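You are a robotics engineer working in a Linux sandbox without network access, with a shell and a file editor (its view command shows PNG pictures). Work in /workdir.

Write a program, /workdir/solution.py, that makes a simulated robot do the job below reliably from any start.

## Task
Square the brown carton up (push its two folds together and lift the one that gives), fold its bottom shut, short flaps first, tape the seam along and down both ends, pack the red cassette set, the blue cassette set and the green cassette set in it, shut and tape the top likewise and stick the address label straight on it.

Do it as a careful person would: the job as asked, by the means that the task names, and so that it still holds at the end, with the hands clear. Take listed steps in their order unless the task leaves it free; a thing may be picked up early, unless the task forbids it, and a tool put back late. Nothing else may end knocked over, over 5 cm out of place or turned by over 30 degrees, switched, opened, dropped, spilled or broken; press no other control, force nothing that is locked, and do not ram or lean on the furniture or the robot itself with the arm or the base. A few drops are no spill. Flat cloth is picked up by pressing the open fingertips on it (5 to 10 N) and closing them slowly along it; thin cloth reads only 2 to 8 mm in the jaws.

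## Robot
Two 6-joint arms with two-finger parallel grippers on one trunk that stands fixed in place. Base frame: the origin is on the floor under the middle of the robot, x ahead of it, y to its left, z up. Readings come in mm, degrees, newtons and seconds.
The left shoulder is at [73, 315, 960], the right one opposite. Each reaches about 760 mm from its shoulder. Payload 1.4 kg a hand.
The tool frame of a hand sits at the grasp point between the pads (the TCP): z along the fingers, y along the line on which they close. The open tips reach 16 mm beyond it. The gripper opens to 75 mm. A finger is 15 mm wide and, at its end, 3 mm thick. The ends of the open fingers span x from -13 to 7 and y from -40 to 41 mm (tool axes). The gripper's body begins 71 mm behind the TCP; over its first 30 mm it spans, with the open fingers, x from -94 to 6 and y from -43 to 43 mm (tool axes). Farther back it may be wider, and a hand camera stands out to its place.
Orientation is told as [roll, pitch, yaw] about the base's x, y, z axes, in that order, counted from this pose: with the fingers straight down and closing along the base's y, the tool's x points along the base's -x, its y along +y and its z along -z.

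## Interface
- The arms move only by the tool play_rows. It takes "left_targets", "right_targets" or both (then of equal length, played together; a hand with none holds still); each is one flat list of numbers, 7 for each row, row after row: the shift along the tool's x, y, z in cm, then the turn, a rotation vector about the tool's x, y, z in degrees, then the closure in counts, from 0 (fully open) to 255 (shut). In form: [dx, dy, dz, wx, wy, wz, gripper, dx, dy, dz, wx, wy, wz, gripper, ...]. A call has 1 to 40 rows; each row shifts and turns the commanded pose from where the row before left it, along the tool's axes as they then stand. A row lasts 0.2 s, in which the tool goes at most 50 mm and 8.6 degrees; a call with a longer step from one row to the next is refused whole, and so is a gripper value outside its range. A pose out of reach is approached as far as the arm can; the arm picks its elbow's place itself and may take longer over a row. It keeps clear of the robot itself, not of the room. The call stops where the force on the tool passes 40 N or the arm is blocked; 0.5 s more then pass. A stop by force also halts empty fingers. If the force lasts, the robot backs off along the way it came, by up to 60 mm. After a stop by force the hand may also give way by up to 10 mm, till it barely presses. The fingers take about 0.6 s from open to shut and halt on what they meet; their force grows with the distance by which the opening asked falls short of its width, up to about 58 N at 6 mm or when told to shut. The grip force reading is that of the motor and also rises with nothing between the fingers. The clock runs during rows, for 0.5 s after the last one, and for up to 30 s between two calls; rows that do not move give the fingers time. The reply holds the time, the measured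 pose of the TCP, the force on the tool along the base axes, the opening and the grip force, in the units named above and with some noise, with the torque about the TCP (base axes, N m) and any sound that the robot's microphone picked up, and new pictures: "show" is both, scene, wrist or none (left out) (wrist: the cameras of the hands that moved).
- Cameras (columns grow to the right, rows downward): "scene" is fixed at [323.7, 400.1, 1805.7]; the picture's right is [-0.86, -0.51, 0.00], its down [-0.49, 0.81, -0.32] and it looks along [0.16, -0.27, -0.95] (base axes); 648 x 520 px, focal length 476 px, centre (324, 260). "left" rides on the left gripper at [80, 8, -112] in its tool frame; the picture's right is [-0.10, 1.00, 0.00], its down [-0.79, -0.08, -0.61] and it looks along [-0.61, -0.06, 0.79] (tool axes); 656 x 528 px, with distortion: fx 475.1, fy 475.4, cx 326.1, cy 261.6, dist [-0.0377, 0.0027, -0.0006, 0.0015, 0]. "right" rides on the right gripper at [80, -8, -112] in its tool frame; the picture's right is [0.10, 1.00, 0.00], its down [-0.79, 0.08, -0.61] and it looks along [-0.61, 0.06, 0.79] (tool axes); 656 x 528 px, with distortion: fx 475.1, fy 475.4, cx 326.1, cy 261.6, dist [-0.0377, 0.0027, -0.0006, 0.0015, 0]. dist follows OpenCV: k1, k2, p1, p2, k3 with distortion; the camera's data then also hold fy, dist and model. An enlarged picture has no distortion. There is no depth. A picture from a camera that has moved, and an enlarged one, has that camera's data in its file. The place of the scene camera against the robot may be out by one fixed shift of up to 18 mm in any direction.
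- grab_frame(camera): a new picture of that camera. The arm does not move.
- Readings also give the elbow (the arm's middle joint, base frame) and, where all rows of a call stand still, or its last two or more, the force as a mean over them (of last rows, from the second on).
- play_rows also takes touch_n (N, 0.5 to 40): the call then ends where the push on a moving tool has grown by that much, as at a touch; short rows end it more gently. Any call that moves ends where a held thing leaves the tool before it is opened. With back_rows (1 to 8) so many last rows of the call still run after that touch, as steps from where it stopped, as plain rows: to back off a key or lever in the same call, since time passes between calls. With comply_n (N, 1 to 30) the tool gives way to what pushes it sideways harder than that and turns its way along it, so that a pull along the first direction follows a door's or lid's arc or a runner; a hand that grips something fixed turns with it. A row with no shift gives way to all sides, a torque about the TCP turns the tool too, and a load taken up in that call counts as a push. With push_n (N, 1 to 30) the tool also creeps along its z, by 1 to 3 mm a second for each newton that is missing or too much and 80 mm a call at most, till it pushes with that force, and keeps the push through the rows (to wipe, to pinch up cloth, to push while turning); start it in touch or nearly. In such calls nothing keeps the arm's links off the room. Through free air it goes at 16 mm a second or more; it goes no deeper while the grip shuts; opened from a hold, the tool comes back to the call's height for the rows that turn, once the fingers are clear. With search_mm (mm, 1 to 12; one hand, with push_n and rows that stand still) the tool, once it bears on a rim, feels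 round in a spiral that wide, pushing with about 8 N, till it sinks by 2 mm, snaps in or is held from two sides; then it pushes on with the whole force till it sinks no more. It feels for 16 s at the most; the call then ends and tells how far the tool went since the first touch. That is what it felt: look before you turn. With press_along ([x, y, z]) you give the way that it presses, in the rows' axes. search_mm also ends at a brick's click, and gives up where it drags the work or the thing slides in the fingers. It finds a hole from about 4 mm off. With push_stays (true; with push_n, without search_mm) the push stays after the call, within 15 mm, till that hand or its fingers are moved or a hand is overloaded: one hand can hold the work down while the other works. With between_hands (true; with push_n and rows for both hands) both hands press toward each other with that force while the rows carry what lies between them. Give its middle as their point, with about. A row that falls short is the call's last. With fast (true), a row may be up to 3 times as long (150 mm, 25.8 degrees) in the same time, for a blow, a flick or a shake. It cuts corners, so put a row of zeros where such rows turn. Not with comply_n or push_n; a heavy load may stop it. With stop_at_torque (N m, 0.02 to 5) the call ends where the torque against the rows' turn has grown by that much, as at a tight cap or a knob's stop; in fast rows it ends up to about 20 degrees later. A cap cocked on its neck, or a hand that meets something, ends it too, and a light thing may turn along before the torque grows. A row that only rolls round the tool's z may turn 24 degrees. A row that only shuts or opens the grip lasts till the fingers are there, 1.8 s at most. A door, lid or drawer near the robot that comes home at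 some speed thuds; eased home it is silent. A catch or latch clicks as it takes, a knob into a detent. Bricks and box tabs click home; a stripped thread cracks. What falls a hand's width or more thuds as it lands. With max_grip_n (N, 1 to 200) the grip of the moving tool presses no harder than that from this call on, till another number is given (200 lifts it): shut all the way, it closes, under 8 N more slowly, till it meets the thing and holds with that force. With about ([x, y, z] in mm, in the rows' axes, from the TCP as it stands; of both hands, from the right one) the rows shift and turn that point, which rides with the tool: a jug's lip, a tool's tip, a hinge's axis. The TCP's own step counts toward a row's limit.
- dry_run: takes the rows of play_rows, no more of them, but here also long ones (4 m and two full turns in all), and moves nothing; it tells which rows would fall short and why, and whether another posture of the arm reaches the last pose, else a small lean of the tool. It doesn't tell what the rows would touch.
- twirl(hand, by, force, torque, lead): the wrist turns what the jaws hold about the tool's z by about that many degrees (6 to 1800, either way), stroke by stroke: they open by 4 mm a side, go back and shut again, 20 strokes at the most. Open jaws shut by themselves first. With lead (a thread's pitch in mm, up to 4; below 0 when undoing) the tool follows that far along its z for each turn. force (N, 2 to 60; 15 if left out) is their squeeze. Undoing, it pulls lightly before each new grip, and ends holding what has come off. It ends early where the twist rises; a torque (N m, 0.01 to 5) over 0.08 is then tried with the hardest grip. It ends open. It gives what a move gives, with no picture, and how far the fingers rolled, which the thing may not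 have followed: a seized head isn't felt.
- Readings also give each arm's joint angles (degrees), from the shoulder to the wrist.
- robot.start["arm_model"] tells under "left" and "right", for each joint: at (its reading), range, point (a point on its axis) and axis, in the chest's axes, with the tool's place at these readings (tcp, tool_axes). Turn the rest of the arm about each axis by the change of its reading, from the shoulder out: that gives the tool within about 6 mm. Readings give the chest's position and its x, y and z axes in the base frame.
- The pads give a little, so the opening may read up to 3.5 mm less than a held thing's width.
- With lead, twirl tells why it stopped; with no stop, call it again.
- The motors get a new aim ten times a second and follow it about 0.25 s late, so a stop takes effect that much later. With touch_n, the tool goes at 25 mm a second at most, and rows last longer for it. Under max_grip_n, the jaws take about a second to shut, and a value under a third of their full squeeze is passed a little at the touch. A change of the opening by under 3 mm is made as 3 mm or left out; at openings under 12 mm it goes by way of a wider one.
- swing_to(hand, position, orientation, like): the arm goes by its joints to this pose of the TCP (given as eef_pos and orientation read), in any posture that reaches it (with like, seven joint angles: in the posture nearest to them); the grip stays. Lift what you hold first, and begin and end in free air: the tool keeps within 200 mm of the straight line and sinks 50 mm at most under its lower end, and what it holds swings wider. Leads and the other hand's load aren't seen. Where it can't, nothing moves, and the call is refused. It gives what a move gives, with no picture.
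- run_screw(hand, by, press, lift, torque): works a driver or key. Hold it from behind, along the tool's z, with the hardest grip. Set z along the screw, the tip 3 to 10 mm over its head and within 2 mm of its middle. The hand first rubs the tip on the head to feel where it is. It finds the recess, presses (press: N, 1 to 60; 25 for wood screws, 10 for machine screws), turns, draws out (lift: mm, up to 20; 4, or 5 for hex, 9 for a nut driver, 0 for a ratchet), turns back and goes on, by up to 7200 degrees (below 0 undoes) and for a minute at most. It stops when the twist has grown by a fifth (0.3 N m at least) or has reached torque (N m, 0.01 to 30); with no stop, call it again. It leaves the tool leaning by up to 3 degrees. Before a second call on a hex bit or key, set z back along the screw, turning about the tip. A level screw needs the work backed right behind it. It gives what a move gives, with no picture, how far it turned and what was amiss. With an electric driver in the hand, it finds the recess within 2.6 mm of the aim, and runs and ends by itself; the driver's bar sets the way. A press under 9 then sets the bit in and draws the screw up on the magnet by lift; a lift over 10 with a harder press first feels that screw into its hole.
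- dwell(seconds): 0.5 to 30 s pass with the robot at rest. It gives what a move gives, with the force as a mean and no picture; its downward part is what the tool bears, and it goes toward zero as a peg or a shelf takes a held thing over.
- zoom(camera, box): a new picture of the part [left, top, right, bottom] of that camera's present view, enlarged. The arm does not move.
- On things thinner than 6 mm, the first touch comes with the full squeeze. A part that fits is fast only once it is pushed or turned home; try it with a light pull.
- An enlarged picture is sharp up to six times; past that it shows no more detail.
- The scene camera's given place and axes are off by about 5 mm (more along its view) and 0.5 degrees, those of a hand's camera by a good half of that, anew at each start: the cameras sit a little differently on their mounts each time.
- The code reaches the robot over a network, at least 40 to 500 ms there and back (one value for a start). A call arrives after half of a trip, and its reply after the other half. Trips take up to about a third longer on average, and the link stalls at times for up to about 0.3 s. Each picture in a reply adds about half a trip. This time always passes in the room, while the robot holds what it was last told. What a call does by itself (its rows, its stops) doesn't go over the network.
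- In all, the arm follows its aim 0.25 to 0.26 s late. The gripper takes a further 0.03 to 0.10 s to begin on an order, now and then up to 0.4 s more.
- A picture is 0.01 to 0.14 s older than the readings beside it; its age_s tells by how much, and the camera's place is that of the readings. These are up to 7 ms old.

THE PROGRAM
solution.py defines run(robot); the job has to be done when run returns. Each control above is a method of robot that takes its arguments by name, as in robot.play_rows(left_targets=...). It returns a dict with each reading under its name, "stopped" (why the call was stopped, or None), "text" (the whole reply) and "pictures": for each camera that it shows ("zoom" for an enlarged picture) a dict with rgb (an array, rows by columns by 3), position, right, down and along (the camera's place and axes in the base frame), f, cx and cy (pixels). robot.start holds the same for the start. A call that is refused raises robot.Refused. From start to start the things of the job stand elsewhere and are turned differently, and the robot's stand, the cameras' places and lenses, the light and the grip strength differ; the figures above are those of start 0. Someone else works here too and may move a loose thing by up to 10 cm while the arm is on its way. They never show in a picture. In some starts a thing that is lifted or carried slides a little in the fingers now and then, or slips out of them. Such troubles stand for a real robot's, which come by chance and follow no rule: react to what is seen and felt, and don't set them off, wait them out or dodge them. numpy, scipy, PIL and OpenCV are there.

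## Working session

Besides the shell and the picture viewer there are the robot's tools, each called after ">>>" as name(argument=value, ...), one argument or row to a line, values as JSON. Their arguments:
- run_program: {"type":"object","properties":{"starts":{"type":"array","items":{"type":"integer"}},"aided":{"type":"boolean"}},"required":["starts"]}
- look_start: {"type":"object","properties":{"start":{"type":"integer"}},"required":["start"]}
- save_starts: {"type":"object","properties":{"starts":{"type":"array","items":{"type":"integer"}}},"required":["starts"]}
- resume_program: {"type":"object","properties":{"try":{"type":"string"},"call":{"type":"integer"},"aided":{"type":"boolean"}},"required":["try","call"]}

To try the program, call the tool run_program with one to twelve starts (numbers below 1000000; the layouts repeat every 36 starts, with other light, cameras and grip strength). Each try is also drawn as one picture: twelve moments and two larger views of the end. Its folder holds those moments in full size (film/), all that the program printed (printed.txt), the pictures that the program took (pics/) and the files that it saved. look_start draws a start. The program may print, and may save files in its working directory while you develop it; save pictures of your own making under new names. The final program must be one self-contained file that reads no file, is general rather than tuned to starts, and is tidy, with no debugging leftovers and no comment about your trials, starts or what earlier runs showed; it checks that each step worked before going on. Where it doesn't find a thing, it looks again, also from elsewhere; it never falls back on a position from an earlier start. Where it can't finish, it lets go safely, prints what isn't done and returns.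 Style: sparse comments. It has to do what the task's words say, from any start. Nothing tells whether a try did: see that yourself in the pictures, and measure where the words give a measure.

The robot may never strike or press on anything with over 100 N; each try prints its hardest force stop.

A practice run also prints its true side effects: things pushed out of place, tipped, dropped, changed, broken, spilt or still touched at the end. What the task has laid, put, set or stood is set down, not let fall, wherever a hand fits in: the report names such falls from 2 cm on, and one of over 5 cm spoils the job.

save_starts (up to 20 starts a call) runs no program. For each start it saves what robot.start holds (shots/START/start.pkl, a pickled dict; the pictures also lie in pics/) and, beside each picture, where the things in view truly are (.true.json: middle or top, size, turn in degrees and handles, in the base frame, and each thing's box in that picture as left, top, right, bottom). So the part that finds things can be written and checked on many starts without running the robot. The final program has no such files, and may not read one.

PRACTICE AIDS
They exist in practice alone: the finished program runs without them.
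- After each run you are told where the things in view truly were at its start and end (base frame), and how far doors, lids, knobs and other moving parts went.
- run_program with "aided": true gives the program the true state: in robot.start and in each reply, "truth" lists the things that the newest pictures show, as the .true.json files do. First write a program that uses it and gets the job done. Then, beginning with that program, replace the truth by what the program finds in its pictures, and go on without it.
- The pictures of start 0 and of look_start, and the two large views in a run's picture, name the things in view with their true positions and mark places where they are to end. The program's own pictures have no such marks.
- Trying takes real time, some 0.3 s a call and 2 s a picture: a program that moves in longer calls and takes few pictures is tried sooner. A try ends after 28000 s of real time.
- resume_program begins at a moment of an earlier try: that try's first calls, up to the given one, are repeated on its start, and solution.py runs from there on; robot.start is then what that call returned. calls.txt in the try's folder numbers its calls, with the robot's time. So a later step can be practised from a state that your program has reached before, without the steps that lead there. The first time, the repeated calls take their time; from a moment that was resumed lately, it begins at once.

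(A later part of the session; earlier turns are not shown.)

```bash
cd /workdir; cat src/kin.py src/space.py
```

```text
import itertools

import cv2
import numpy as np
from scipy import ndimage
from scipy.optimize import least_squares
from scipy.spatial.transform import Rotation as Rot

X, Y, Z = np.eye(3)
SIDES = ('left', 'right')
OTHER = {'left': 'right', 'right': 'left'}
SIGN = {'left': -1.0, 'right': 1.0}
DOWN = np.diag([-1.0, 1.0, -1.0])
AHEAD = np.array([[0, 0, 1.0], [0, 1, 0], [-1, 0, 0]])
LIMITS = np.array([[-148, 173], [-88, 118], [2, 175], [-88, 88], [2, 178], [-118, 118]], float)
UPPER, FORE, FORE_ANGLE = 264.0, np.hypot(245, 60), np.arctan2(60, 245)
TIP = np.array([0, 0, 16.0])
TABLE = 740.0
STIFFNESS = np.array([360, 400, 400, 14, 13.5, 14])


def vec(*v):
    return np.array(v, float)


def norm(v):
    return np.linalg.norm(v, axis=-1)


def unit(v):
    return np.asarray(v, float) / norm(v)[..., None]


def sin(deg):
    return np.sin(np.radians(deg))


def cos(deg):
    return np.cos(np.radians(deg))


def heading(deg):
    return vec(cos(deg), sin(deg), 0)


def bearing(v):
    return np.degrees(np.arctan2(v[1], v[0]))


def wrap(deg, period=360.0):
    return (deg + period / 2) % period - period / 2


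def rot(axis, deg):
    """Rotation matrix, or a stack of them for an array of angles."""
    k = np.cross(np.eye(3), unit(axis))
    deg = np.asarray(deg, float)[..., None, None]
    return np.eye(3) + sin(deg) * k + (1 - cos(deg)) * (k @ k)


def rotvec(R):
    return np.degrees(Rot.from_matrix(R).as_rotvec())


def from_rotvec(w):
    return Rot.from_rotvec(np.radians(w)).as_matrix()


def from_rpy(rpy):
    return Rot.from_euler('xyz', rpy, degrees=True).as_matrix() @ DOWN


def frame(z, y):
    """Tool axes with the fingers along z, closing as nearly as can be along y."""
    z = unit(z)
    y = unit(y - z * (z @ y))
    return np.column_stack([np.cross(y, z), y, z])


def forward(side, q):
    """TCP, tool axes and the (origin, axes) of upper arm, forearm and wrist, for one or many postures."""
    s, q = SIGN[side], np.moveaxis(np.asarray(q, float), -1, 0)
    R0 = rot(Z, s * q[0])
    shoulder = vec(60, -300 * s, 960) + R0 @ vec(20, 0, 0)
    R1 = R0 @ rot(Y, q[1])
    elbow = shoulder + R1 @ vec(0, 0, UPPER)
    R2 = R1 @ rot(Y, q[2] - 90)
    wrist = elbow + R2 @ vec(245, 0, 60)
    R3 = R2 @ rot(Y, q[3])
    R5 = R3 @ rot(Z, -s * (q[4] - 90)) @ rot(X, s * q[5])
    tcp = wrist + R3 @ vec(74, 0, 0) + R5 @ vec(166.3, 0, -44)
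    return tcp, R5 @ AHEAD, ((shoulder, R1), (elbow, R2), (wrist, R3))


def inverse(side, p, R):
    """Joint angles for one or many poses, and the degrees left to the nearest limit."""
    s = SIGN[side]
    x, y, z = np.moveaxis(p - R @ vec(44, 0, 166.3) - vec(60, -300 * s, 960), -1, 0)
    azimuth = np.degrees(np.arctan2(y, x))
    M = rot(Z, -azimuth) @ R @ AHEAD.T
    pitch = wrap(np.degrees(np.arctan2(-M[..., 2, 0], M[..., 0, 0])) - 60) + 60
    yaw = np.degrees(np.arcsin(np.clip(M[..., 1, 0], -1, 1)))
    M = rot(Z, -yaw) @ rot(Y, -pitch) @ M
    roll = np.degrees(np.arctan2(M[..., 2, 1], M[..., 1, 1]))
    r, h = np.hypot(x, y) - 20 - 74 * cos(pitch), z + 74 * sin(pitch)
    d = np.hypot(r, h)
    bend = np.arccos(np.clip((d * d - UPPER ** 2 - FORE ** 2) / (2 * UPPER * FORE), -1, 1))
    lean = np.degrees(np.arctan2(r, h) - np.arctan2(FORE * np.sin(bend), UPPER + FORE * np.cos(bend)))
    elbow = np.degrees(bend + FORE_ANGLE)
    q = np.stack([s * azimuth, lean, elbow, pitch - lean - elbow + 90, 90 - s * yaw, s * roll], -1)
    room = np.minimum(q - LIMITS[:, 0], LIMITS[:, 1] - q).min(-1)
    return q, np.minimum(room, (UPPER + FORE - d) / 2)


def jacobian(side, q):
    """Shift in mm and turn in degrees of the tool for each degree of each joint."""
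    p, R, _ = forward(side, np.vstack([q, q + 0.01 * np.eye(6)]))
    return np.hstack([p[1:] - p[0], rotvec(R[1:] @ R[0].T)]).T / 0.01


def braced(side, p, R, force, at=TIP):
    """The pose to ask for so that the soft joints hold the tool at (p, R) while its point at pushes with force."""
    q = inverse(side, p, R)[0]
    torque = jacobian(side, q).T @ np.concatenate([np.degrees(force), np.cross(R @ at, force)]) / 1000
    return forward(side, q + np.degrees(torque / STIFFNESS))[:2]
# Balls (x, y, z, radius) that cover the arm's links, the hand and one finger.
LINK_BALLS = (
    np.array([(0, 0, z, 42) for z in (70, 135, 200, 264)], float),
    np.array([(x, 0, 60, r) for x, r in ((40, 40), (90, 34), (140, 32), (190, 34), (245, 44))], float),
    np.array([(40, 0, 0, 34), (74, 0, 38, 34), (74, 0, 62, 32)], float))
HAND_BALLS = np.array([(x, y, -78, 14) for x in (-83, -57, -31, -5) for y in (-31, 0, 31)]
                      + [(-85, 0, -102, 14), (-44, 0, -112, 30), (-44, 0, -140, 30), (-44, 0, -168, 34)]
                      + [(x, 0, -126, 9) for x in (5, 25, 45, 65)] + [(88, 0, -123, 21)], float)
FINGER_BALLS = np.array([(1, 1, 12, 4), (2, 2, -3, 4), (-16, 2, -3, 4), (0, 5, -25, 6), (-16, 5, -25, 6),
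                         (-34, 5, -25, 6), (-3, 10, -50, 10), (-27, 10, -50, 10), (-52, 10, -50, 10),
                         (-84, 10, -61, 10)], float)


class Block:
    """A box with its middle, its axes and its full size."""

    def __init__(self, middle, axes, size):
        self.middle, self.size = np.array(middle, float), np.array(size, float)
        self.axes = rot(Z, axes) if np.isscalar(axes) else axes

    def distance(self, points):
        d = np.abs((points - self.middle) @ self.axes) - self.size / 2
        return norm(np.maximum(d, 0)) + np.minimum(d.max(-1), 0)


def place_balls(balls, p, R):
    centres = p[..., None, :] + balls[:, :3] @ np.swapaxes(R, -1, -2)
    return np.concatenate([centres, np.broadcast_to(balls[:, 3:], centres.shape[:-1] + (1,))], -1)


def arm_balls(side, q, width, load=None, tips=True):
    """Balls round the arm in postures q; without tips the finger ends are left out."""
    p, R, links = forward(side, q)
    finger = FINGER_BALLS[0 if tips else 3:] + vec(0, width / 2, 0, 0)
    hand = [HAND_BALLS, finger, finger * vec(1, -1, 1, 1)] + ([] if load is None else [load])
    parts = [place_balls(b, *link) for b, link in zip(LINK_BALLS, links)]
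    return np.concatenate(parts + [place_balls(np.concatenate(hand), p, R)], -2)


def gap(balls, blocks):
    """The least distance between the balls and the blocks."""
    least = np.full(balls.shape[:-2], 1e3)
    for block in blocks:
        least = np.minimum(least, (block.distance(balls[..., :3]) - balls[..., 3]).min(-1))
    return least


def gap_between(a, b):
    d = norm(a[..., :, None, :3] - b[..., None, :, :3])
    return (d - a[..., :, None, 3] - b[..., None, :, 3]).min((-1, -2))


TABLE_TOP = Block((600, 0, TABLE - 50), 0, (1200, 2400, 100))
ROBOT_BODY = [Block((0, 0, 870), 0, (330, 900, 50)), Block((0, 0, 1200), 0, (70, 70, 700)),
              Block((0, 0, 1620), 0, (260, 420, 220))]


def hand(azimuth, tilt, roll=0.0):
    """Tool axes: fingers lean from straight down toward azimuth, then the hand rolls about them."""
    return rot(Z, azimuth) @ rot(Y, -np.asarray(tilt, float)) @ DOWN @ rot(Z, roll)


def hands(azimuths, tilts, rolls):
    return hand(*np.array(list(itertools.product(azimuths, tilts, rolls)), float).T)
```

```bash
cd /workdir; cat src/motion.py src/box.py
```

```text
class Trouble(Exception):
    """A step did not work."""


def glide(a, b, speed=30.0, turn=6.0, about=None, steps=None):
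    """Poses along the straight way from pose a to pose b; about is the tool point that goes straight."""
    about = np.zeros(3) if about is None else about
    w = rotvec(a[1].T @ b[1])
    pa, pb = a[0] + a[1] @ about, b[0] + b[1] @ about
    far = max(np.linalg.norm(pb - pa), np.linalg.norm(b[0] - a[0]))
    n = steps or int(max(1, np.ceil(far / speed), np.ceil(np.linalg.norm(w) / turn)))
    path = []
    for t in np.arange(1, n + 1) / n:
        R = a[1] @ from_rotvec(w * t)
        path.append((pa + (pb - pa) * t - R @ about, R))
    return path


class Arms:
    """Keeps the commanded poses of both hands and plays paths on them."""

    def __init__(self, robot):
        self.robot = robot
        self.reply = robot.start
        self.aim = {s: self.pose(s) for s in SIDES}
        self.closure = {s: 0 if self.opening(s) > 70 else 255 for s in SIDES}
        self.load = {s: None for s in SIDES}
        self.random = np.random.default_rng(0)

    def pose(self, side):
        return np.array(self.reply[side + '_eef_pos']), from_rpy(self.reply[side + '_orientation'])

    def joints(self, side):
        return np.delete(self.reply[side + '_joint angles'], 2)

    def opening(self, side):
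        return self.reply[side + '_opening']

    def force(self, side):
        return np.array(self.reply.get(side + '_mean force', self.reply[side + '_wrist_force']))

    def rows(self, side, path):
        p0, R0 = self.aim[side]
        rows = []
        for p, R, *closure in path:
            if closure:
                self.closure[side] = closure[0]
            rows += [*(R0.T @ (p - p0) / 10), *rotvec(R0.T @ R), self.closure[side]]
            p0, R0 = p, R
        return [float(v) for v in rows]

    def refine(self, paths):
        """Splits the steps that are too long for one row."""
        fine, last = {s: [] for s in paths}, dict(self.aim)
        for row in zip(*paths.values()):
            steps = max(len(glide(last[s], pose, 48, 8.3)) for s, pose in zip(paths, row))
            for s, pose in zip(paths, row):
                fine[s] += glide(last[s], pose, steps=steps)[:-1] + [pose]
                last[s] = pose
        return fine

    def play(self, paths, **options):
        """Plays {side: poses} together; returns why it stopped early, or None."""
        count = max(len(p) for p in paths.values())
        paths = {s: list(p) + [p[-1] if p else self.aim[s]] * (count - len(p)) for s, p in paths.items()}
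        paths = self.refine(paths)
        for first in range(0, len(next(iter(paths.values()))), 40):
            part = {s: p[first:first + 40] for s, p in paths.items()}
            targets = {s + '_targets': self.rows(s, p) for s, p in part.items()}
            self.reply = self.robot.play_rows(**targets, **options)
            stopped = self.reply['stopped'] or ('out of reach' in self.reply['text'] and 'out of reach')
            for s, p in part.items():
                self.aim[s] = self.pose(s) if stopped else p[-1][:2]
            if stopped:
                print('STOP', self.reply['time'], self.reply['text'][-300:].replace('\n', ' '))
                return stopped
        return None

    def move(self, side, p, R=None, speed=30.0, turn=6.0, about=None, rest=0, **options):
        goal = (np.array(p, float), self.aim[side][1] if R is None else R)
        return self.play({side: glide(self.aim[side], goal, speed, turn, about) + [goal] * rest}, **options)

    def shift(self, side, d, **options):
        return self.move(side, self.aim[side][0] + d, **options)

    def grip(self, side, width, **options):
        self.closure[side] = int(np.clip(255 * (1 - width / 75), 0, 255))
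        self.play({side: [self.aim[side]]}, **options)
        return self.opening(side)

    def posture(self, side):
        return inverse(side, *self.aim[side])[0]

    def width(self, side):
        return max(self.opening(side), 75 * (1 - self.closure[side] / 255))

    def balls(self, side):
        return arm_balls(side, self.posture(side), self.width(side), self.load[side])

    def clearance(self, side, q, blocks, other=True):
        balls = arm_balls(side, q, self.width(side), self.load[side])
        clear = np.minimum(gap(balls, blocks), gap(balls[..., 4:, :], ROBOT_BODY))
        return np.minimum(clear, gap_between(balls, self.balls(OTHER[side])) - 5) if other else clear

    def route(self, side, goal, blocks, margin=25.0):
        """Postures from here to the goal between which the joints can turn evenly without a knock."""
        start = self.posture(side)
        ends = np.clip(self.clearance(side, np.array([start, goal]), blocks) - 3, -50, margin)
        tcp = forward(side, np.array([start, goal]))[0]

        def free(a, b):
            q = np.linspace(a, b, int(np.abs(a - b).max() / 2.5) + 2)
            p = forward(side, q)[0]
            need = np.minimum(margin, (ends + 0.2 * norm(p[:, None] - tcp)).min(-1))
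            return (self.clearance(side, q, blocks) >= need).all()

        if free(start, goal):
            return [start, goal]
        trees = [[start]], [[goal]]
        for pose, tree in zip((self.aim[side], forward(side, goal)), trees):
            for d in (Z * 60, Z * 150, pose[1][:, 2] * -80, pose[1][:, 2] * -80 + Z * 80):
                q, room = inverse(side, pose[0] + d, pose[1])
                if room > 1 and free(tree[0][0], q):
                    tree.append([tree[0][0], q])
        pairs = sorted(itertools.product(*trees), key=lambda t: len(t[0]) + len(t[1]))
        for a, b in pairs:
            if free(a[-1], b[-1]):
                return a + b[::-1]
        for attempt in range(400):
            q = (start + goal) / 2 + vec(0, -20, -10, 0, 0, 0) + self.random.normal(0, 12 + attempt / 10, 6)
            q = np.clip(q, LIMITS[:, 0] + 8, LIMITS[:, 1] - 8)
            q[2] = max(q[2], 35)
            if self.clearance(side, q, blocks) < margin or norm(inverse(side, *forward(side, q)[:2])[0] - q) > 1:
                continue
            reached = []
            for tree in trees:
                branch = next((b for b in tree[:12] if free(b[-1], q)), None)
                if branch is not None:
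                    reached.append(branch)
                    tree.append(branch + [q])
            if len(reached) == 2:
                return reached[0] + [q] + reached[1][::-1]
        raise Trouble(f'no free way for the {side} arm')

    def travel_path(self, side, p, R, blocks, speed=42.0, turn=7.5, margin=25.0):
        goal, room = inverse(side, np.array(p, float), R)
        if room < 0 or self.clearance(side, goal, blocks) < -3:
            raise Trouble(f'the {side} arm cannot get to its place')
        stops = self.route(side, goal, blocks, margin)
        q = np.concatenate([np.linspace(a, b, 60) for a, b in zip(stops, stops[1:])])
        ps, Rs, _ = forward(side, q)
        cost = np.maximum.reduce([norm(np.diff(ps, axis=0)) / speed, np.abs(np.diff(q, axis=0)).max(-1) / 12,
                                  norm(rotvec(np.swapaxes(Rs[:-1], 1, 2) @ Rs[1:])) / turn])
        cost = np.concatenate([[0], np.cumsum(cost + 1e-6)])
        at = np.linspace(0, cost[-1], int(cost[-1]) + 2)[1:]
        at = np.insert(at, -1, at[-1] - 0.3 * at[0])
        return list(zip(*forward(side, np.column_stack([np.interp(at, cost, j) for j in q.T]))[:2]))

    def travel(self, side, p, R, blocks, speed=42.0, turn=7.5, margin=25.0, **options):
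        return self.play({side: self.travel_path(side, p, R, blocks, speed, turn, margin)}, **options)

    def score(self, side, p, R, width, blocks, touched=(), other=True, load=None):
        """How good paths (last but one axis of p) are: joint room and clearance, capped where ample."""
        q, room = inverse(side, p, R)
        score = np.minimum(room.min(-1), 15) - 30 * (np.abs(np.diff(q, axis=-2)) > 120).any((-1, -2))
        for part in np.array_split(np.flatnonzero(score > 0), 1 + room.size // 400):
            balls = arm_balls(side, q[part], width, load)
            clear = np.minimum(gap(balls, blocks), gap(balls[..., 4:, :], ROBOT_BODY))
            clear = np.minimum(clear, gap(arm_balls(side, q[part], width, tips=False), touched) + 6)
            if other:
                clear = np.minimum(clear, gap_between(balls, self.balls(OTHER[side])) - 8)
            score[part] = np.minimum(score[part], clear.min(-1) * 0.75)
        return score

    def lag(self, side, at=TIP):
        (p, R), (aim, axes) = self.pose(side), self.aim[side]
        return aim + axes @ at - p - R @ at

    def feel(self, side, way, far, step=5.0, at=TIP):
        """Creeps along way until the tool's point at stays behind; returns where that point is, or None."""
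        free = self.lag(side, at) @ way
        for _ in range(int(np.ceil(far / step))):
            self.shift(side, way * step, speed=step / 2)
            if self.reply['stopped'] or self.lag(side, at) @ way - free > 2.5:
                p, R = self.pose(side)
                return p + R @ at
        return None

    def park(self, side, blocks):
        self.travel(side, *forward(side, vec(-40, -5, 88, 75, 90, 0))[:2], blocks)

    def point(self, side, at=TIP):
        p, R = self.pose(side)
        return p + R @ at

    def settle(self, side, goal, at=TIP, within=0.8, mask=1.0):
        """Corrects the command until the tool's point at reads as goal."""
        for _ in range(4):
            miss = (goal - self.point(side, at)) * mask
            if norm(miss) < within:
                break
            self.shift(side, miss * min(1.0, 8 / norm(miss)), speed=4)

    def travel_both(self, goals, blocks):
        """Brings both hands to their goals, one after the other, in an order that leaves room."""
        for first in (*SIDES, None):
            if first is None:
                first = 'left'
                self.park('right', blocks)
            home = self.aim[first]
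            try:
                path = self.travel_path(first, *goals[first], blocks)
                self.aim[first] = goals[first]
                self.travel_path(OTHER[first], *goals[OTHER[first]], blocks)
            except Trouble:
                continue
            finally:
                self.aim[first] = home
            self.play({first: path})
            return self.travel(OTHER[first], *goals[OTHER[first]], blocks)
        raise Trouble('the arms cannot both get to their places')
LENGTH, WIDTH, DEPTH, FLAP = 200.0, 140.0, 96.0, 72.0
SHORT, LONG = [(0, 1), (0, -1)], [(1, 1), (1, -1)]


class Carton:
    """The squared carton: its middle, and axes along its length, across it and out of the end being worked on."""

    def __init__(self, middle, axes):
        self.middle = np.array(middle, float)
        self.axes = rot(Z, axes) if np.isscalar(axes) else axes

    def at(self, *local):
        return self.middle + self.axes @ vec(*local)

    def flap_axes(self, flap, angle):
        """Outward, along the crease and toward the free edge, for a flap (axis, sign) folded in by angle."""
        out, up = self.axes[:, flap[0]] * flap[1], self.axes[:, 2]
        crease = np.cross(up, out)
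        return rot(crease, -np.asarray(angle, float)) @ np.column_stack([out, crease, up])

    def on_flap(self, flap, angle, radius, along=0.0, off=0.0):
        axis, sign = flap
        hinge = self.middle + self.axes[:, axis] * sign * ((LENGTH, WIDTH)[axis] / 2 + 2) + self.axes[:, 2] * (44, 48)[axis]
        local = np.stack(np.broadcast_arrays(off, along, radius), -1)[..., None]
        return hinge + (self.flap_axes(flap, angle) @ local)[..., 0]

    def flap(self, flap, angle=0.0):
        size = 4, (WIDTH, LENGTH)[flap[0]], FLAP
        return Block(self.on_flap(flap, angle, FLAP / 2)[..., None, :], self.flap_axes(flap, angle), size)

    def body(self, above=0.0, below=FLAP):
        return Block(self.at(0, 0, (above - below) / 2), self.axes, (LENGTH + 8, WIDTH + 8, DEPTH + above + below))

    def walls(self):
        return [Block(self.on_flap(f, 0, -60), self.flap_axes(f, 0), (4, (WIDTH, LENGTH)[f[0]], 120)) for f in SHORT + LONG]
```

```bash
cd /workdir; cat src/steps.py; cat src/dbg.py; cat src/x5.py; cat src/x4.py; cat src/cam.py
```

```text
def tumble(a, box, across, span, rest, spot, blocks):
    """Takes the carton between both hands, turns its near side up and sets it down at spot."""
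    turn = rot(across, 90)
    high = TABLE + 20 + norm(vec(*np.sort(box.body(FLAP, FLAP).size * (1 - np.abs(across @ box.axes)))[1:])) / 2
    start, end = (box.middle, box.axes), (vec(*spot[:2], TABLE + rest), turn @ box.axes)
    up = [(vec(*p[:2], high), R) for p, R in (start, end)]
    track = [start] + glide(start, up[0], 20) + glide(*up, 20, 6) + glide(up[1], end, 12)
    middles, turns = np.array([p for p, _ in track]), np.array([R @ box.axes.T for _, R in track])
    ahead, plans = np.cross(across, Z), {}
    for side in SIDES:
        inward = across * SIGN[side]
        grips = [frame(inward * sin(b) + cos(b) * (ahead * sin(f) - Z * cos(f)), s * (ahead * cos(f) + Z * sin(f)))
                 for b in (45, 50, 55, 60) for f in range(40, 91, 10) for s in (1, -1)]
        Rs = turns @ np.array(grips)[:, None]
        ps = middles - inward * (span / 2 + 4) - Rs @ TIP
        slab = Block(vec(*box.middle[:2], high), frame(Z, across), (300, span, 300))
        score = a.score(side, ps, Rs, 50, blocks, [slab], other=False)
        best = np.argmax(score)
        print(side, score[best], best)
        plans[side] = ps[best], Rs[best], inward
    for side, (ps, Rs, inward) in plans.items():
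        a.closure[side] = 85
        a.travel(side, ps[0] - inward * 35, Rs[0], blocks + [box.body(FLAP, FLAP)])
    a.play({s: glide(a.aim[s], (ps[0], Rs[0]), 12) for s, (ps, Rs, _) in plans.items()})
    held = {s: [braced(s, p + inward * 2, R, inward * 8) for p, R in zip(ps, Rs)] for s, (ps, Rs, inward) in plans.items()}
    a.play({s: glide(a.aim[s], held[s][0], 3) for s in SIDES}, show='scene')
    print('squeeze', *ang(a.reply), [(a.lag(s), a.force(s)) for s in SIDES])
    n = len(track)
    for part in (slice(1, n // 2), slice(n // 2, n)):
        a.play({s: held[s][part] for s in SIDES}, show='scene')
        print('turn', *ang(a.reply), [(a.lag(s), a.force(s)) for s in SIDES])
    a.play({s: glide(a.aim[s], (ps[-1] - inward * 8, Rs[-1]), 5) + [(ps[-1] - inward * 35, Rs[-1])]
            for s, (ps, Rs, inward) in plans.items()}, show='scene')
    print('down', *ang(a.reply))
    return Carton(*end)


CASSETTE = vec(112, 37, 72)


def cassette_balls(local, turn):
    """Balls round a cassette set, in the tool's axes, for a grip at local with tool axes turn."""
    centres = (np.array(list(itertools.product((-40, 0, 40), (0,), (-18, 18)))) - local) @ turn
    return np.column_stack([centres, np.full(6, 24)])


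def carry_cassette(a, thing, goals, blocks, hover=110.0):
    """Picks a cassette set up from above and sets it down at the best of the goals (middle, yaw)."""
    local = vec(0, 0, 20)
    grips = np.array([frame(vec(sin(t), 0, -cos(t)), Y * s) for t in (0, -15, 15, -30, 30) for s in (1, -1)])
    rise = np.outer((0, 50, hover), Z)

    def scores(middle, axes):
        Rs = np.repeat((axes @ grips)[:, None], 3, 1)
        return a.score('left', middle + axes @ local + rise + 0 * Rs[..., 0], Rs, 60, blocks)

    table = np.minimum(scores(thing.middle, thing.axes), [scores(p, rot(Z, yaw)) for p, yaw in goals])
    g, k = np.unravel_index(np.argmax(table - 2 * np.abs(grips[:, 0, 2]) - 0.2 * np.arange(len(goals))[:, None]), table.shape)
    print('cassette', table[g, k], goals[g], k)
    p, R = thing.middle + thing.axes @ local, thing.axes @ grips[k]
    a.closure['left'] = 50
    a.travel('left', p + Z * 60, R, blocks + [thing])
    a.move('left', p, speed=15)
    print(a.grip('left', 0, max_grip_n=20))
    a.shift('left', Z * hover)
    a.load['left'] = cassette_balls(local, grips[k])
    goal = Block(goals[g][0], goals[g][1], CASSETTE)
    p, R = goal.middle + goal.axes @ local, goal.axes @ grips[k]
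    a.travel('left', p + Z * hover, R, blocks)
    a.play({'left': glide(a.aim['left'], (p + Z * 12, R)) + glide((p + Z * 12, R), (p - Z, R), 5)})
    a.load['left'] = None
    a.grip('left', 55)
    a.shift('left', Z * 70)
    return goal


def slide_flat(a, now, goal, blocks):
    """Presses on the flat carton with both hands and slides it from pose now toward pose goal."""
    track = [now] + glide(now, goal, 15, 4)
    P, A = np.array([t[0] for t in track]), np.array([t[1] for t in track])
    plans = {}
    for side, u in (('left', -70), ('right', 210)):
        Rs = hands(range(-60, 61, 30), (10, 25), range(-90, 91, 45))
        tips = P + A @ vec(u, 0, 12)
        ps = tips - (Rs @ TIP)[:, None]
        score = a.score(side, ps, np.repeat(Rs[:, None], len(P), 1), 0, blocks, other=False)
        best = np.argmax(score + 3 * Rs[:, 2, 2] * -1)
        plans[side] = tips, Rs[best]
        a.closure[side] = 255
        a.travel(side, ps[best, 0] + Z * 25, Rs[best], blocks)
    paths = {}
    for side, (tips, R) in plans.items():
        a.shift(side, -Z * 12)
        level = a.feel(side, -Z, 25)[2] + 2
        paths[side] = [braced(side, vec(*t[:2], level - 2) - R @ TIP, R, -Z * 8) for t in tips]
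        a.move(side, *paths[side][0], speed=5)
    a.play({s: p + [p[-1]] for s, p in paths.items()})
    print([(a.lag(s), a.force(s)) for s in SIDES])
    a.play({s: glide(a.aim[s], (a.aim[s][0] + Z * 50, a.aim[s][1]), 15) for s in SIDES}, show='scene')


def open_carton(a, c, u, blocks):
    v = np.cross(Z, u)
    at = lambda uu, vv, z=0.0: c + u * (uu - 100) + v * vv + Z * z
    lean = lambda t: hand(bearing(v), t, 90)
    flat = Block(at(170, 0, 6), bearing(u), (340, 240, 12))
    a.closure = {s: 255 for s in SIDES}
    a.travel('left', at(115, -135, 40) - lean(22) @ TIP, lean(22), blocks + [flat])
    a.shift('left', -Z * 24, speed=15)
    level = a.feel('left', -Z, 25)[2] - TABLE + 2
    for vv in (-135, -123):
        a.move('left', at(115, vv, level + 5.5) - lean(22) @ TIP, speed=6)
        a.settle('left', at(115, vv, level + 5.5), mask=Z)
    a.shift('left', v * 12, speed=4)
    a.feel('left', -Z, 12, step=3)
    tip = a.point('left')
    a.move('left', *braced('left', tip + Z * 2 - lean(42) @ TIP, lean(42), -Z * 12), turn=3, about=TIP)
    R = hand(bearing(-u) - 30, 45, 70)
    a.travel('right', at(365, 0, 40) - R @ TIP, R, blocks + [flat])
    a.shift('right', -Z * 24, speed=15)
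    level = a.feel('right', -Z, 25, step=4)[2] - TABLE + 1
    arc = lambda t: at(200, 0, level - 1) + (u * cos(t) + Z * sin(t)) * np.interp(t, [2, 30, 90], [134, 126, 110]) + (u * sin(t) - Z * cos(t)) * 4
    a.move('right', at(365, 0, level) - R @ TIP)
    a.move('right', at(334, 0, level) - R @ TIP, speed=8)
    a.play({'right': [(arc(t) - R @ TIP, R) for t in np.arange(4, 41, 3)]}, show='scene'); print(*ang(a.reply))
    over = hand(bearing(-u) - 20, 40, 20)
    turn = glide((arc(40), R), (arc(40), over), steps=14)
    a.play({'right': [(arc(t) - T @ TIP, T) for t, (_, T) in zip(np.linspace(44, 100, 14), turn)]}, show='scene'); print(*ang(a.reply))
    a.play({'right': [(arc(t) - over @ TIP, over) for t in [*np.arange(105, 146, 5), *[145] * 8]]}, show='scene'); print(*ang(a.reply), a.force('right'))
    a.play({'right': [(arc(t) - over @ TIP, over) for t in np.arange(140, 59, -8)]}, show='scene'); print(*ang(a.reply))
    a.shift('left', Z * 12 - v * 8, speed=5)
    a.shift('left', Z * 30 - v * 30)


def best_pair(a, plans, width, count=8):
    """Of each hand's (score, positions, axes), the best two paths on which the arms stay apart."""
    tops = {s: np.argsort(-plans[s][0])[:count] for s in SIDES}
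    balls = {s: arm_balls(s, inverse(s, plans[s][1][i], plans[s][2][i])[0][:, ::-max(1, plans[s][1].shape[1] // 6)], width) for s, i in tops.items()}
    apart = np.array([gap_between(b, balls['right']).min(-1) for b in balls['left']])
    left, right = (plans[s][0][tops[s]] for s in SIDES)
    total = np.minimum(np.minimum.outer(left, right), (apart - 30) / 2) + 0.05 * np.add.outer(left, right)
    best = np.unravel_index(np.argmax(total), total.shape)
    print('pair', total[best], left[best[0]], right[best[1]], apart[best])
    return {s: (plans[s][1][tops[s][i]], plans[s][2][tops[s][i]]) for s, i in zip(SIDES, best)}


def stand_up(a, box, spot, blocks):
    """Pinches the upper bottom flap of the lying carton, turns it up and sets the carton down lengthwise at spot."""
    level = box.axes[:, 0] * np.sign(box.axes[1, 0])
    flap, flaps = (1, np.sign(box.axes[2, 1])), [(i, s) for i in (0, 1) for s in (1, -1)]
    options = []
    for side, bend in itertools.product(SIDES, (25, 35)):
        swing = -wrap(bearing(level) - 90, 180) - 90 * SIGN[side]
        track = []
        for t in np.linspace(0, 1, 25):
            pitch, on = 90 * min(1, 1.6 * t), np.clip(1.5 * t - 0.4, 0, 1)
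            middle = box.middle + (spot - box.middle) * on
            middle[2] = TABLE + 74 * cos(pitch) + 120 * sin(pitch) + 25 * min(1, 4 * t)
            track.append((Carton(middle, rot(Z, swing * on) @ rot(level, pitch) @ box.axes), min(0, pitch - bend)))
        ps, Rs = [], []
        for along, lean, flip in itertools.product((-50, -25, 0, 25, 50), range(-50, 51, 10), (1, -1)):
            ps.append([c.on_flap(flap, b, 44, along) for c, b in track])
            Rs.append([c.flap_axes(flap, b) @ rot(X, 180 + lean) @ rot(Z, 90 * flip) for c, b in track])
        ps, Rs = np.array(ps), np.array(Rs)
        near = ps[:, :1] - np.outer((0, 30, 60), (1, 1, 1)) * Rs[:, :1, :, 2]
        score = np.minimum(a.score(side, ps[:, ::2], Rs[:, ::2], 10, blocks, other=False),
                           a.score(side, near, np.repeat(Rs[:, :1], 3, 1), 75, blocks + [box.flap(f, 0) for f in flaps if f != flap], other=False) + 3)
        best = np.argmax(score)
        print(side, bend, score[best], np.unravel_index(best, (5, 11, 2)), (score > 5).sum())
        options.append((score[best], side, ps[best], Rs[best], track[-1][0]))
    _, side, ps, Rs, goal = max(options, key=lambda o: o[0])
    why(side, ps, Rs, blocks)
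    around = blocks + [box.body(FLAP, FLAP)]
    a.park(OTHER[side], around)
    a.closure[side] = 0
    a.travel(side, ps[0] - Rs[0][:, 2] * 70, Rs[0], around)
    a.move(side, ps[0], Rs[0], speed=15)
    a.grip(side, 0, max_grip_n=30, show='scene')
    print('pinch', *ang(a.reply), a.opening(side), a.lag(side), a.force(side))
    for i in range(0, 24, 8):
        a.play({side: [t for j in range(i, i + 8) for t in glide((ps[j], Rs[j]), (ps[j + 1], Rs[j + 1]))]}, show='scene')
        print('turn', *ang(a.reply), a.lag(side), a.force(side))
    for i in range(3):
        a.shift(side, -Z * 9, speed=5, show='scene')
        print('lower', *ang(a.reply), a.lag(side), a.force(side))
    a.grip(side, 40)
    a.shift(side, -a.aim[side][1][:, 2] * 60, show='scene')
    print('down', *ang(a.reply))


def sheared(box, angle, sign):
    """Middle of the long wall on the side sign when the walls meet at angle."""
    return box.at(sign * 70 * cos(angle), sign * (70 * sin(angle) + 2), 0)


def square_and_place(a, box, angle, goal, blocks, far=140):
    """Pinches both long flaps, shears the tube past square and back, and slides it to goal."""
    way = glide((box.middle, box.axes), (goal.middle, goal.axes), 20, 5)
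    angles = [*np.arange(angle + 5, far, 5), far, *np.arange(far - 5, 89, -5)] if far else []
    track = [(box, angle)] + [(Carton(*w), angle) for w in way] + [(goal, t) for t in angles]
    plans = {}
    for side in SIDES:
        grips = [(vec(along, 0, 94), frame(vec(sin(t), 0, -cos(t)), Y * s))
                 for along in (-50, -25, 0, 25, 50) for t in range(-10, 51, 10) for s in (1, -1)]
        ps = np.array([[sheared(c, t, -SIGN[side]) + c.axes @ p for c, t in track] for p, _ in grips])
        Rs = np.array([[c.axes @ R for c, _ in track] for _, R in grips])
        near = ps[:, :1] - np.outer((0, 30, 60), (1, 1, 1)) * Rs[:, :1, :, 2]
        score = np.minimum(a.score(side, ps[:, ::2], Rs[:, ::2], 10, blocks, other=False),
                           a.score(side, near, np.repeat(Rs[:, :1], 3, 1), 50, blocks + [box.flap(f) for f in SHORT], other=False))
        plans[side] = score - [abs(p[0]) / 50 for p, _ in grips], ps, Rs
    plans = best_pair(a, plans, 10)
    a.closure = {s: 85 for s in SIDES}
    a.travel_both({s: (ps[0] - Rs[0][:, 2] * 65, Rs[0]) for s, (ps, Rs) in plans.items()}, blocks + [box.body(FLAP)])
    a.play({s: glide(a.aim[s], (ps[0], Rs[0]), 15) + [(ps[0], Rs[0], 255)] for s, (ps, Rs) in plans.items()}, max_grip_n=30)
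    a.play({s: list(zip(ps, Rs)) for s, (ps, Rs) in plans.items()})
    a.play({s: [(ps[-1], Rs[-1], 130)] + glide(a.aim[s], (ps[-1] - Rs[-1][:, 2] * 65, Rs[-1]), 15) for s, (ps, Rs) in plans.items()}, show='scene')
    print('placed', *ang(a.reply))


POKES = hands(range(-180, 180, 30), (10, 20, 30, 40), range(-180, 180, 30))


def fold_plans(a, box, flaps, angles, radius, blocks, along=0):
    plans = {}
    for side, flap in flaps.items():
        ps = box.on_flap(flap, angles, radius, along, 5) - (POKES @ TIP)[:, None]
        Rs = np.repeat(POKES[:, None], len(angles), 1)
        plans[side] = a.score(side, ps, Rs, 0, blocks, [box.flap(flap, angles)], other=False), ps, Rs
    return {s: Rs[0] for s, (_, Rs) in best_pair(a, plans, 0, 40).items()}
np.set_printoptions(precision=1,suppress=True,linewidth=200)
import pickle
_log=open('log.txt','w')
_print=print
def print(*a): _print(*a,file=_log,flush=True)
def rep(a,k,tag=''):
    p,R=a.pose(k); cp,cR=a.aim[k]
    print(tag,k[0],'t',a.reply['time'],'p',p,'e',p-cp,'re',rotvec(R@cR.T),'F',a.force(k),'T',a.reply[k+'_wrist_torque'],'op',a.opening(k),(a.reply['stopped'] or '')[:70])
def truth(r,*names):
    for t in r.get('truth',[]):
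        if any(n in t['name'] for n in names): print('  ',t['name'].replace('brown carton','bc'),{k:v for k,v in t.items() if k in('centre','yaw','tilt','now')})
def angles(r):
    print('  ',' '.join(t['name'].replace('brown carton ','').replace(' flap','').replace(' ','-')+':%d'%t['now'] for t in r.get('truth',[]) if 'now' in t),[(t['centre'],t['yaw'],t['tilt']) for t in r.get('truth',[]) if t['name']=='brown carton'])
def proj(pic,P):
    d=np.array(P)-pic['position']; z=d@pic['along']
    return vec(pic['cx']+pic['f']*(d@pic['right'])/z,pic['cy']+pic['f']*(d@pic['down'])/z),z
def zoomat(robot,P,size,cam='scene',pic=None):
    pic=pic or robot.start.get('pictures',{}).get(cam) or robot.grab_frame(camera=cam)['pictures'][cam]
    (u,v),z=proj(pic,P); h=min(size/2*pic['f']/z,255); H,W=pic['rgb'].shape[:2]
    u=np.clip(u,h,W-h); v=np.clip(v,h*.8,H-h*.8)
    return robot.zoom(camera=cam,box=[int(u-h),int(v-h*.8),int(u+h),int(v+h*.8)])

def true_blocks(things):
    return [Block(t['centre'],t['yaw'],t['size']) for t in things if t['name'] in('cassette set','label feeder','red tape gun','leaflet')]
def torq(a,k):
    q=a.joints(k); J=jacobian(k,q)
    tau=J[:3].T@a.force(k)/1000*57.3+J[3:].T@np.array(a.reply[k+'_wrist_torque'])
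    print('   dq',q-a.posture(k),'tau',np.array2string(tau,precision=2))
def wall(r):
    return [(t['name'][13:],t['now']) for t in r.get('truth',[]) if 'wall' in t['name']][:1],[(t['centre'],t['tilt']) for t in r.get('truth',[]) if t['name']=='brown carton']
def ang(r):
    d={t['name'].replace('brown carton ',''):t['now'] for t in r.get('truth',[]) if 'now' in t}
    w=[min(v,180-v) if False else (v if k[0] in 'lr' else 180-v) for k,v in d.items() if 'wall' in k]
    f=' '.join(k[0].upper()+k.split()[1][0]+':%d'%round(v) for k,v in sorted(d.items(),key=lambda kv:kv[0].split()[1]+kv[0]) if 'flap' in k and abs(v)>=1)
    return 'W',w[0] if w else None,f,[(t['centre'],t['yaw'],t['tilt']) for t in r.get('truth',[]) if t['name']=='brown carton']
def go(a,spec,look=False,tag='',speed=20,turn=5,rest=0,**kw):
    paths={}
    gs={s:braced(s,t-R@TIP,R,np.array(F,float)*np.ones(3)) for s,(t,R,F) in spec.items()}
    n=max(len(glide(a.aim[s],g,speed,turn,TIP)) for s,g in gs.items())
    paths={s:glide(a.aim[s],g,about=TIP,steps=n)+[g]*rest for s,g in gs.items()}
    a.play(paths,**({'show':'scene'} if look else {}),**kw)
    if look or tag!='': print(tag,*(ang(a.reply) if look else ()),*[('F',a.force(s).round(),'e',(a.pose(s)[0]+a.pose(s)[1]@TIP-t).round().tolist(),int(norm(rotvec(a.pose(s)[1]@R.T)))) for s,(t,R,F) in spec.items()],a.reply['stopped'] or '')
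def watch(a,s,T,azs,B,els=(10,15,20,25,30,35,40,50),ds=(170,210,250,300,350)):
    best=None
    for az in azs:
      for el in els:
        for d in ds:
          for off in(8,15,22):
            cam=T-d*(heading(az)*cos(el)-Z*sin(el)); R=hand(az,90-(el-off)-37.6,0)
            p=cam-R@vec(80,-8*SIGN[s],-112)
            if best is not None and el+d/20>=best[0]: continue
            if a.score(s,p[None,None],R[None,None],a.width(s),B)[0]>8: best=(el+d/20,p,R,az,el,d,off)
    print('watch',best[3:]); a.travel(s,best[1],best[2],B,show='wrist')
    return a.reply['pictures'][s]
def pick(a,side,tips,Rs,blocks,touched=(),width=0,other=True,at=TIP,bonus=0):
    tips=np.array(tips,float); p=tips[None]-(Rs@at)[:,None]; RR=np.broadcast_to(Rs[:,None],p.shape+(3,))
    s=a.score(side,p,RR,width,blocks,touched,other); i=int(np.argmax(s+bonus)); print('pick',side,i,'score',round(s[i],1),'ok',int((s>5).sum()),'of',len(s),'z',Rs[i][:,2].round(2).tolist(),'x',Rs[i][:,0].round(2).tolist())
    return Rs[i]
OB=[Block((334,405,776),-81,(112,37,72)),Block((346,222,776),174,(112,37,72)),Block((508,344,776),-116,(112,37,72)),Block((325,-416,777),-71,(120,140,76)),Block((538,-452,769),-99,(307,125,58)),Block((754,-14,873),-98,(420,193,265))]
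def pivots(r):
    for t in r.get('truth',[]):
        if 'pivot' in t: print('   ',t['name'][13:],'c',t['centre'],'piv',t['pivot'],'ax',t['axis'],t['now'])
def look(a,tag=''):
    r=a.robot.grab_frame(camera='scene'); print(tag,*ang(r)); return r
def front(r):
    for t in r.get('truth',[]):
        if t['name']=='brown carton': return vec(*t['centre'][:2],740),t['yaw']
def why(side,ps,Rs,blocks,width=10,step=3):
    q,room=inverse(side,ps,Rs); b=arm_balls(side,q,width); g=gap(b,blocks); gb=gap(b[...,4:,:],ROBOT_BODY)
    for i in list(range(0,len(ps)-1,step))+[len(ps)-1]: print('   ',side[0],i,ps[i].round().astype(int).tolist(),'q',q[i].round().astype(int).tolist(),'room',int(room[i]),'gap',int(g[i]),int(gb[i]))
def run(robot):
    a=Arms(robot); B=[OB[0],Block((419,514,776),90,CASSETTE),Block((496,496,776),90,CASSETTE)]+OB[3:]+[TABLE_TOP]
    box=Carton((466,-25,859),-35)
    fl={'left':(1,1),'right':(1,-1)}
    Rs=fold_plans(a,box,fl,np.array([0,30,60,90.]),58,B+[box.body()],45)
    T=lambda s,t,off=5: box.on_flap(fl[s],t,58,45,off)-Rs[s]@TIP
    a.closure={s:255 for s in SIDES}; a.travel_both({s:(T(s,0,22)-Rs[s][:,2]*30,Rs[s]) for s in SIDES},B+[box.body()]+[box.flap(f) for f in LONG]+[box.flap(f,48) for f in SHORT])
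    a.play({s:glide(a.aim[s],(T(s,0,22),Rs[s])) for s in SIDES})
    last=-15
    for t in(10,20,30,45,60,80,95,105,80,50,20):
        st=a.play({s:[(T(s,x),Rs[s]) for x in np.linspace(last,t,int(abs(t-last)/8)+2)[1:]] for s in SIDES},show='scene'); last=t
        print(t,*ang(a.reply),*[(a.lag(s).round(),a.force(s).round()) for s in SIDES])
        if t in(45,95): zoomat(robot,box.middle+Z*50,350)
        if st: break
def run(robot):
    a=Arms(robot); flat=Block((489,1,746),-88,(340,240,14))
    C=OB[:3]; F=OB[3:]+[TABLE_TOP]; C[1]=Block((346,212,776),174,CASSETTE)
    a.park('right',C+F+[flat])
    for i,p in((1,(420,520)),(2,(500,500))):
        C[i]=carry_cassette(a,C[i],[(vec(*p,776),y) for y in(90,-90)],[c for j,c in enumerate(C) if j!=i]+F+[flat])
    B=C+F
    slide_flat(a,(vec(487,71,740),rot(Z,-88)),(vec(470,0,740),rot(Z,-110)),B); print(*ang(a.reply))
    slide_flat(a,(vec(470,0,740),rot(Z,-110)),(vec(470,20,740),rot(Z,-90)),B); print(*ang(a.reply))
    c,yaw=front(a.reply) or (vec(470,20,740),-90); u=heading(yaw)
    a.park('right',B)
    open_carton(a,c,u,B)
    c,yaw=front(robot.grab_frame(camera='scene')) or (c+vec(8,14,0),yaw); u=heading(yaw)
    box=Carton(c+Z*72+u*8,np.column_stack([u,Z,-np.cross(Z,u)]))
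    box=tumble(a,box,-u,200,120,vec(470,0),B)
    pivots(a.reply); zoomat(robot,box.middle,450)
class View:
    """A picture without distortion and the camera that took it."""

    def __init__(self, picture):
        self.rgb = np.ascontiguousarray(picture['rgb'])
        self.K = np.array([[picture['f'], 0, picture['cx'] - 0.5],
                           [0, picture.get('fy', picture['f']), picture['cy'] - 0.5], [0, 0, 1]])
        if picture.get('dist') is not None:
            self.rgb = cv2.undistort(self.rgb, self.K, np.array(picture['dist'], float))
        self.p = np.array(picture['position'], float)
        self.R = Rot.from_matrix(np.column_stack([picture[k] for k in ('right', 'down', 'along')])).as_matrix()
        self.size = self.rgb.shape[1::-1]

    def project(self, points):
        d = (np.asarray(points, float) - self.p) @ self.R
        return d[..., :2] / np.maximum(d[..., 2:], 1.0) * self.K.diagonal()[:2] + self.K[:2, 2]

    def rays(self, pixels):
        xy = (np.asarray(pixels, float) - self.K[:2, 2]) / self.K.diagonal()[:2]
        return np.concatenate([xy, np.ones_like(xy[..., :1])], -1) @ self.R.T

    def on_level(self, pixels, z):
        d = self.rays(pixels)
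        return self.p + d * (z - self.p[2]) / d[..., 2:]
```

```bash
cd /workdir; cat fake.py mk.sh log.sh last.sh crop.py; cat t1.py; ls runs; ls runs/038_start13; sed -n 100,140p runs/038_start13/calls.txt | cut -c1-150
```

```text
# kinematic dry run of solution.py: reports rows out of reach
import sys,pickle,copy
import numpy as np
g={}; exec(compile(open('/workdir/solution.py').read(),'solution.py','exec'),g)
g['to_rpy']=lambda R: g['Rot'].from_matrix(R@g['DOWN']).as_euler('xyz',degrees=True)
class Fake:
    class Refused(Exception): pass
    def __init__(s,arg):
        s.start=pickle.load(open(f'/workdir/shots/{arg}/start.pkl','rb')); s.r=copy.copy(s.start); s.n=0
        if len(sys.argv)>2: s.start=s.r=pickle.load(open(sys.argv[2],'rb'))
        s.P={k:(np.array(s.r[k+'_eef_pos']),g['from_rpy'](s.r[k+'_orientation'])) for k in g['SIDES']}
    def play_rows(s,**kw):
        s.n+=1
        for k in g['SIDES']:
            rows=kw.get(k+'_targets')
            if not rows: continue
            p,R=s.P[k]; worst=(99,)
            for i,r in enumerate(np.reshape(rows,(-1,7))):
                if np.linalg.norm(r[:3])>5 or np.linalg.norm(r[3:6])>8.6: print('!!LONG',s.n,k,i,r)
                p=p+R@r[:3]*10; R=R@g['from_rotvec'](r[3:6]); q,room=g['inverse'](k,p,R)
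                if room<worst[0]: worst=(room,i,p.round(),q.round())
            if worst[0]<2: print('!!REACH call',s.n,k,worst)
            s.P[k]=(p,R); s.r=dict(s.r); s.r[k+'_eef_pos']=list(p); s.r[k+'_orientation']=list(g['to_rpy'](R)); s.r[k+'_joint angles']=list(np.insert(q,2,0))
        return s.r
    def __getattr__(s,n): return lambda **k: s.r
g['ang']=lambda r:(0,9)
for n in('rep','angles','truth','torq','pivots','look'): g[n]=lambda *a,**k:None
g['wall']=lambda r:([('x',20)],0)
g['zoomat']=lambda *a,**k:None
def _feel(s,side,way,far,step=5,at=g['TIP']):
    s.shift(side,way*far*.6); return s.point(side,at)-way*-2
g['Arms'].feel=_feel
g['front']=lambda r:None
g['run'](Fake(sys.argv[1]))
#!/bin/bash
cd /workdir; for f in "$@"; do cat src/$f.py; echo; echo; done > solution.py; python3 -m py_compile solution.py
#!/bin/bash
cd /workdir; d=$(ls -dt runs/* | head -1); echo $d; tail -${1:-60} $d/log.txt | sed 's/array//g; s/np.float64//g; s/[][(),]/ /g; s/  */ /g' | cut -c1-${2:-190}
#!/bin/bash
# last.sh COLS WIDTH [glob] : montage of the pictures of the newest run
cd /workdir; d=$(ls -dt runs/* | head -1); python3 mont.py $1 $2 $(ls $d/pics/${3:-*zoom}.png | tail -${4:-24})
import sys
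from tools import *
# crop.py COLS WIDTH x y z size files : crops pictures round a 3-D point
G=load('kin','cam'); cols,w=int(sys.argv[1]),int(sys.argv[2]); P=np.array(sys.argv[3:6],float); S=float(sys.argv[6]); ims=[]
for f in sys.argv[7:]:
    V=G['View'](pic(f)); c=V.project(P); h=S/2*V.K[0,0]/((P-V.p)@V.R[:,2]); k=w/2/h
    im=cv2.warpAffine(V.rgb,np.array([[k,0,w/2-k*c[0]],[0,k,w*.4-k*c[1]]]),(w,int(w*.8)),flags=cv2.INTER_CUBIC); im=(255*(im/255.)**0.75).astype(np.uint8)
    cv2.putText(im,os.path.basename(f)[:-4],(2,12),0,.4,(255,255,0)); ims.append(im)
grid(ims,cols)
from tools import *
G=load('kin','space','motion','box'); globals().update({k:v for k,v in G.items() if not k.startswith('__')})
def sc(side,p,R,width,blocks,touched=(),load=None):
    q,room=inverse(side,p,R); s=np.minimum(room.min(-1),20); ok=s>0
    if ok.any():
        b=arm_balls(side,q[ok],width,load)
        s[ok]=np.minimum.reduce([s[ok],gap(b,blocks).min(-1),gap(b[...,4:,:],ROBOT_BODY).min(-1),gap(arm_balls(side,q[ok],width,tips=False),touched).min(-1)+6])
    return s
# gun frame: origin roller centre, x toward nose, y toward the roll, z away from the plate
def gun_grip(u,tau,flip): return vec(u-142,36,0),frame(vec(sin(tau),0,-cos(tau)),Y*flip)
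def gun_pose(box,s,h,gam):
    t=-box.axes[:,0]; g=np.column_stack([-t,Z,np.cross(-t,Z)]); return box.at(-s,0,48+h),g@rot(Z,-gam)
if __name__=='__main__':
  H=hands(range(-180,180,30),(10,20,30,40),range(-180,180,30)); an=np.array([0,45,90,110.])
  for yaw in(0,-20,-40,-60):
   for x in(400,450,500):
    out=[]
    for y in(-50,0,60):
        r=[]
        for top in(859,788):
          box=Carton((x,y,top),yaw)
          P=[gun_pose(box,*k) for k in((-116,-35,80),(-116,12,80),(0,16,65),(116,12,45),(116,-40,45),(116,-40,30))]
          gs=[gun_grip(u,t,f) for u in(-50,) for t in(-30,0,20,40,55) for f in(1,-1)]
          ps=np.array([[p+A@g[0] for p,A in P] for g in gs]); Rs=np.array([[A@g[1] for p,A in P] for g in gs])
          s=sc('right',ps,Rs,24,[TABLE_TOP]); r.append('%d/%d'%(s.max(),s.argmax()))
        box=Carton((x,y,859),yaw)
        for side,f in(('left',(0,-1)),('right',(0,1))):
            T=box.on_flap(f,an,55,0,5); p=T-(H@TIP)[:,None]
            r.append('%d'%sc(side,p,np.repeat(H[:,None],4,1),0,[box.flap(g) for g in LONG],[box.flap(f,an)]).max())
        out.append(' '.join(r).ljust(24))
    print(yaw,x,*out)
003_start4
004_start4
005_start4
006_start4
007_start16
008_start25
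009_start29
010_start25
011_start25
012_start25
013_start13
014_start13
015_start13
016_start13
017_start13
018_start13
019_start13
020_start13
021_start13
022_start13
023_start13
024_start13
025_start13
026_start13
027_start13
028_start13
029_start13
030_start13
031_start13
032_start13
033_start13
034_start13
035_start13
036_start13
037_start13
038_start13
calls.txt
film
film.png
log.txt
pics
printed.txt
solution.py
100 173.0 s play_rows
101 175.8 s play_rows
102 196.5 s dwell
103 199.1 s play_rows
104 200.3 s play_rows
105 211.0 s dwell
106 211.1 s grab_frame
107 212.7 s play_rows
108 214.1 s play_rows
109 215.3 s play_rows
110 216.1 s play_rows
111 218.8 s play_rows
112 220.8 s play_rows
113 226.4 s play_rows
114 230.8 s play_rows
115 231.7 s play_rows
116 233.3 s play_rows
117 234.8 s play_rows
118 236.2 s play_rows
119 237.5 s play_rows
120 238.7 s play_rows
121 240.0 s play_rows
122 241.4 s play_rows
123 244.5 s play_rows
124 245.7 s play_rows
125 247.0 s play_rows
126 248.3 s play_rows
127 250.5 s play_rows
128 251.6 s play_rows
129 253.0 s play_rows
130 254.3 s play_rows
131 255.5 s play_rows
132 257.0 s play_rows
133 257.1 s zoom
```

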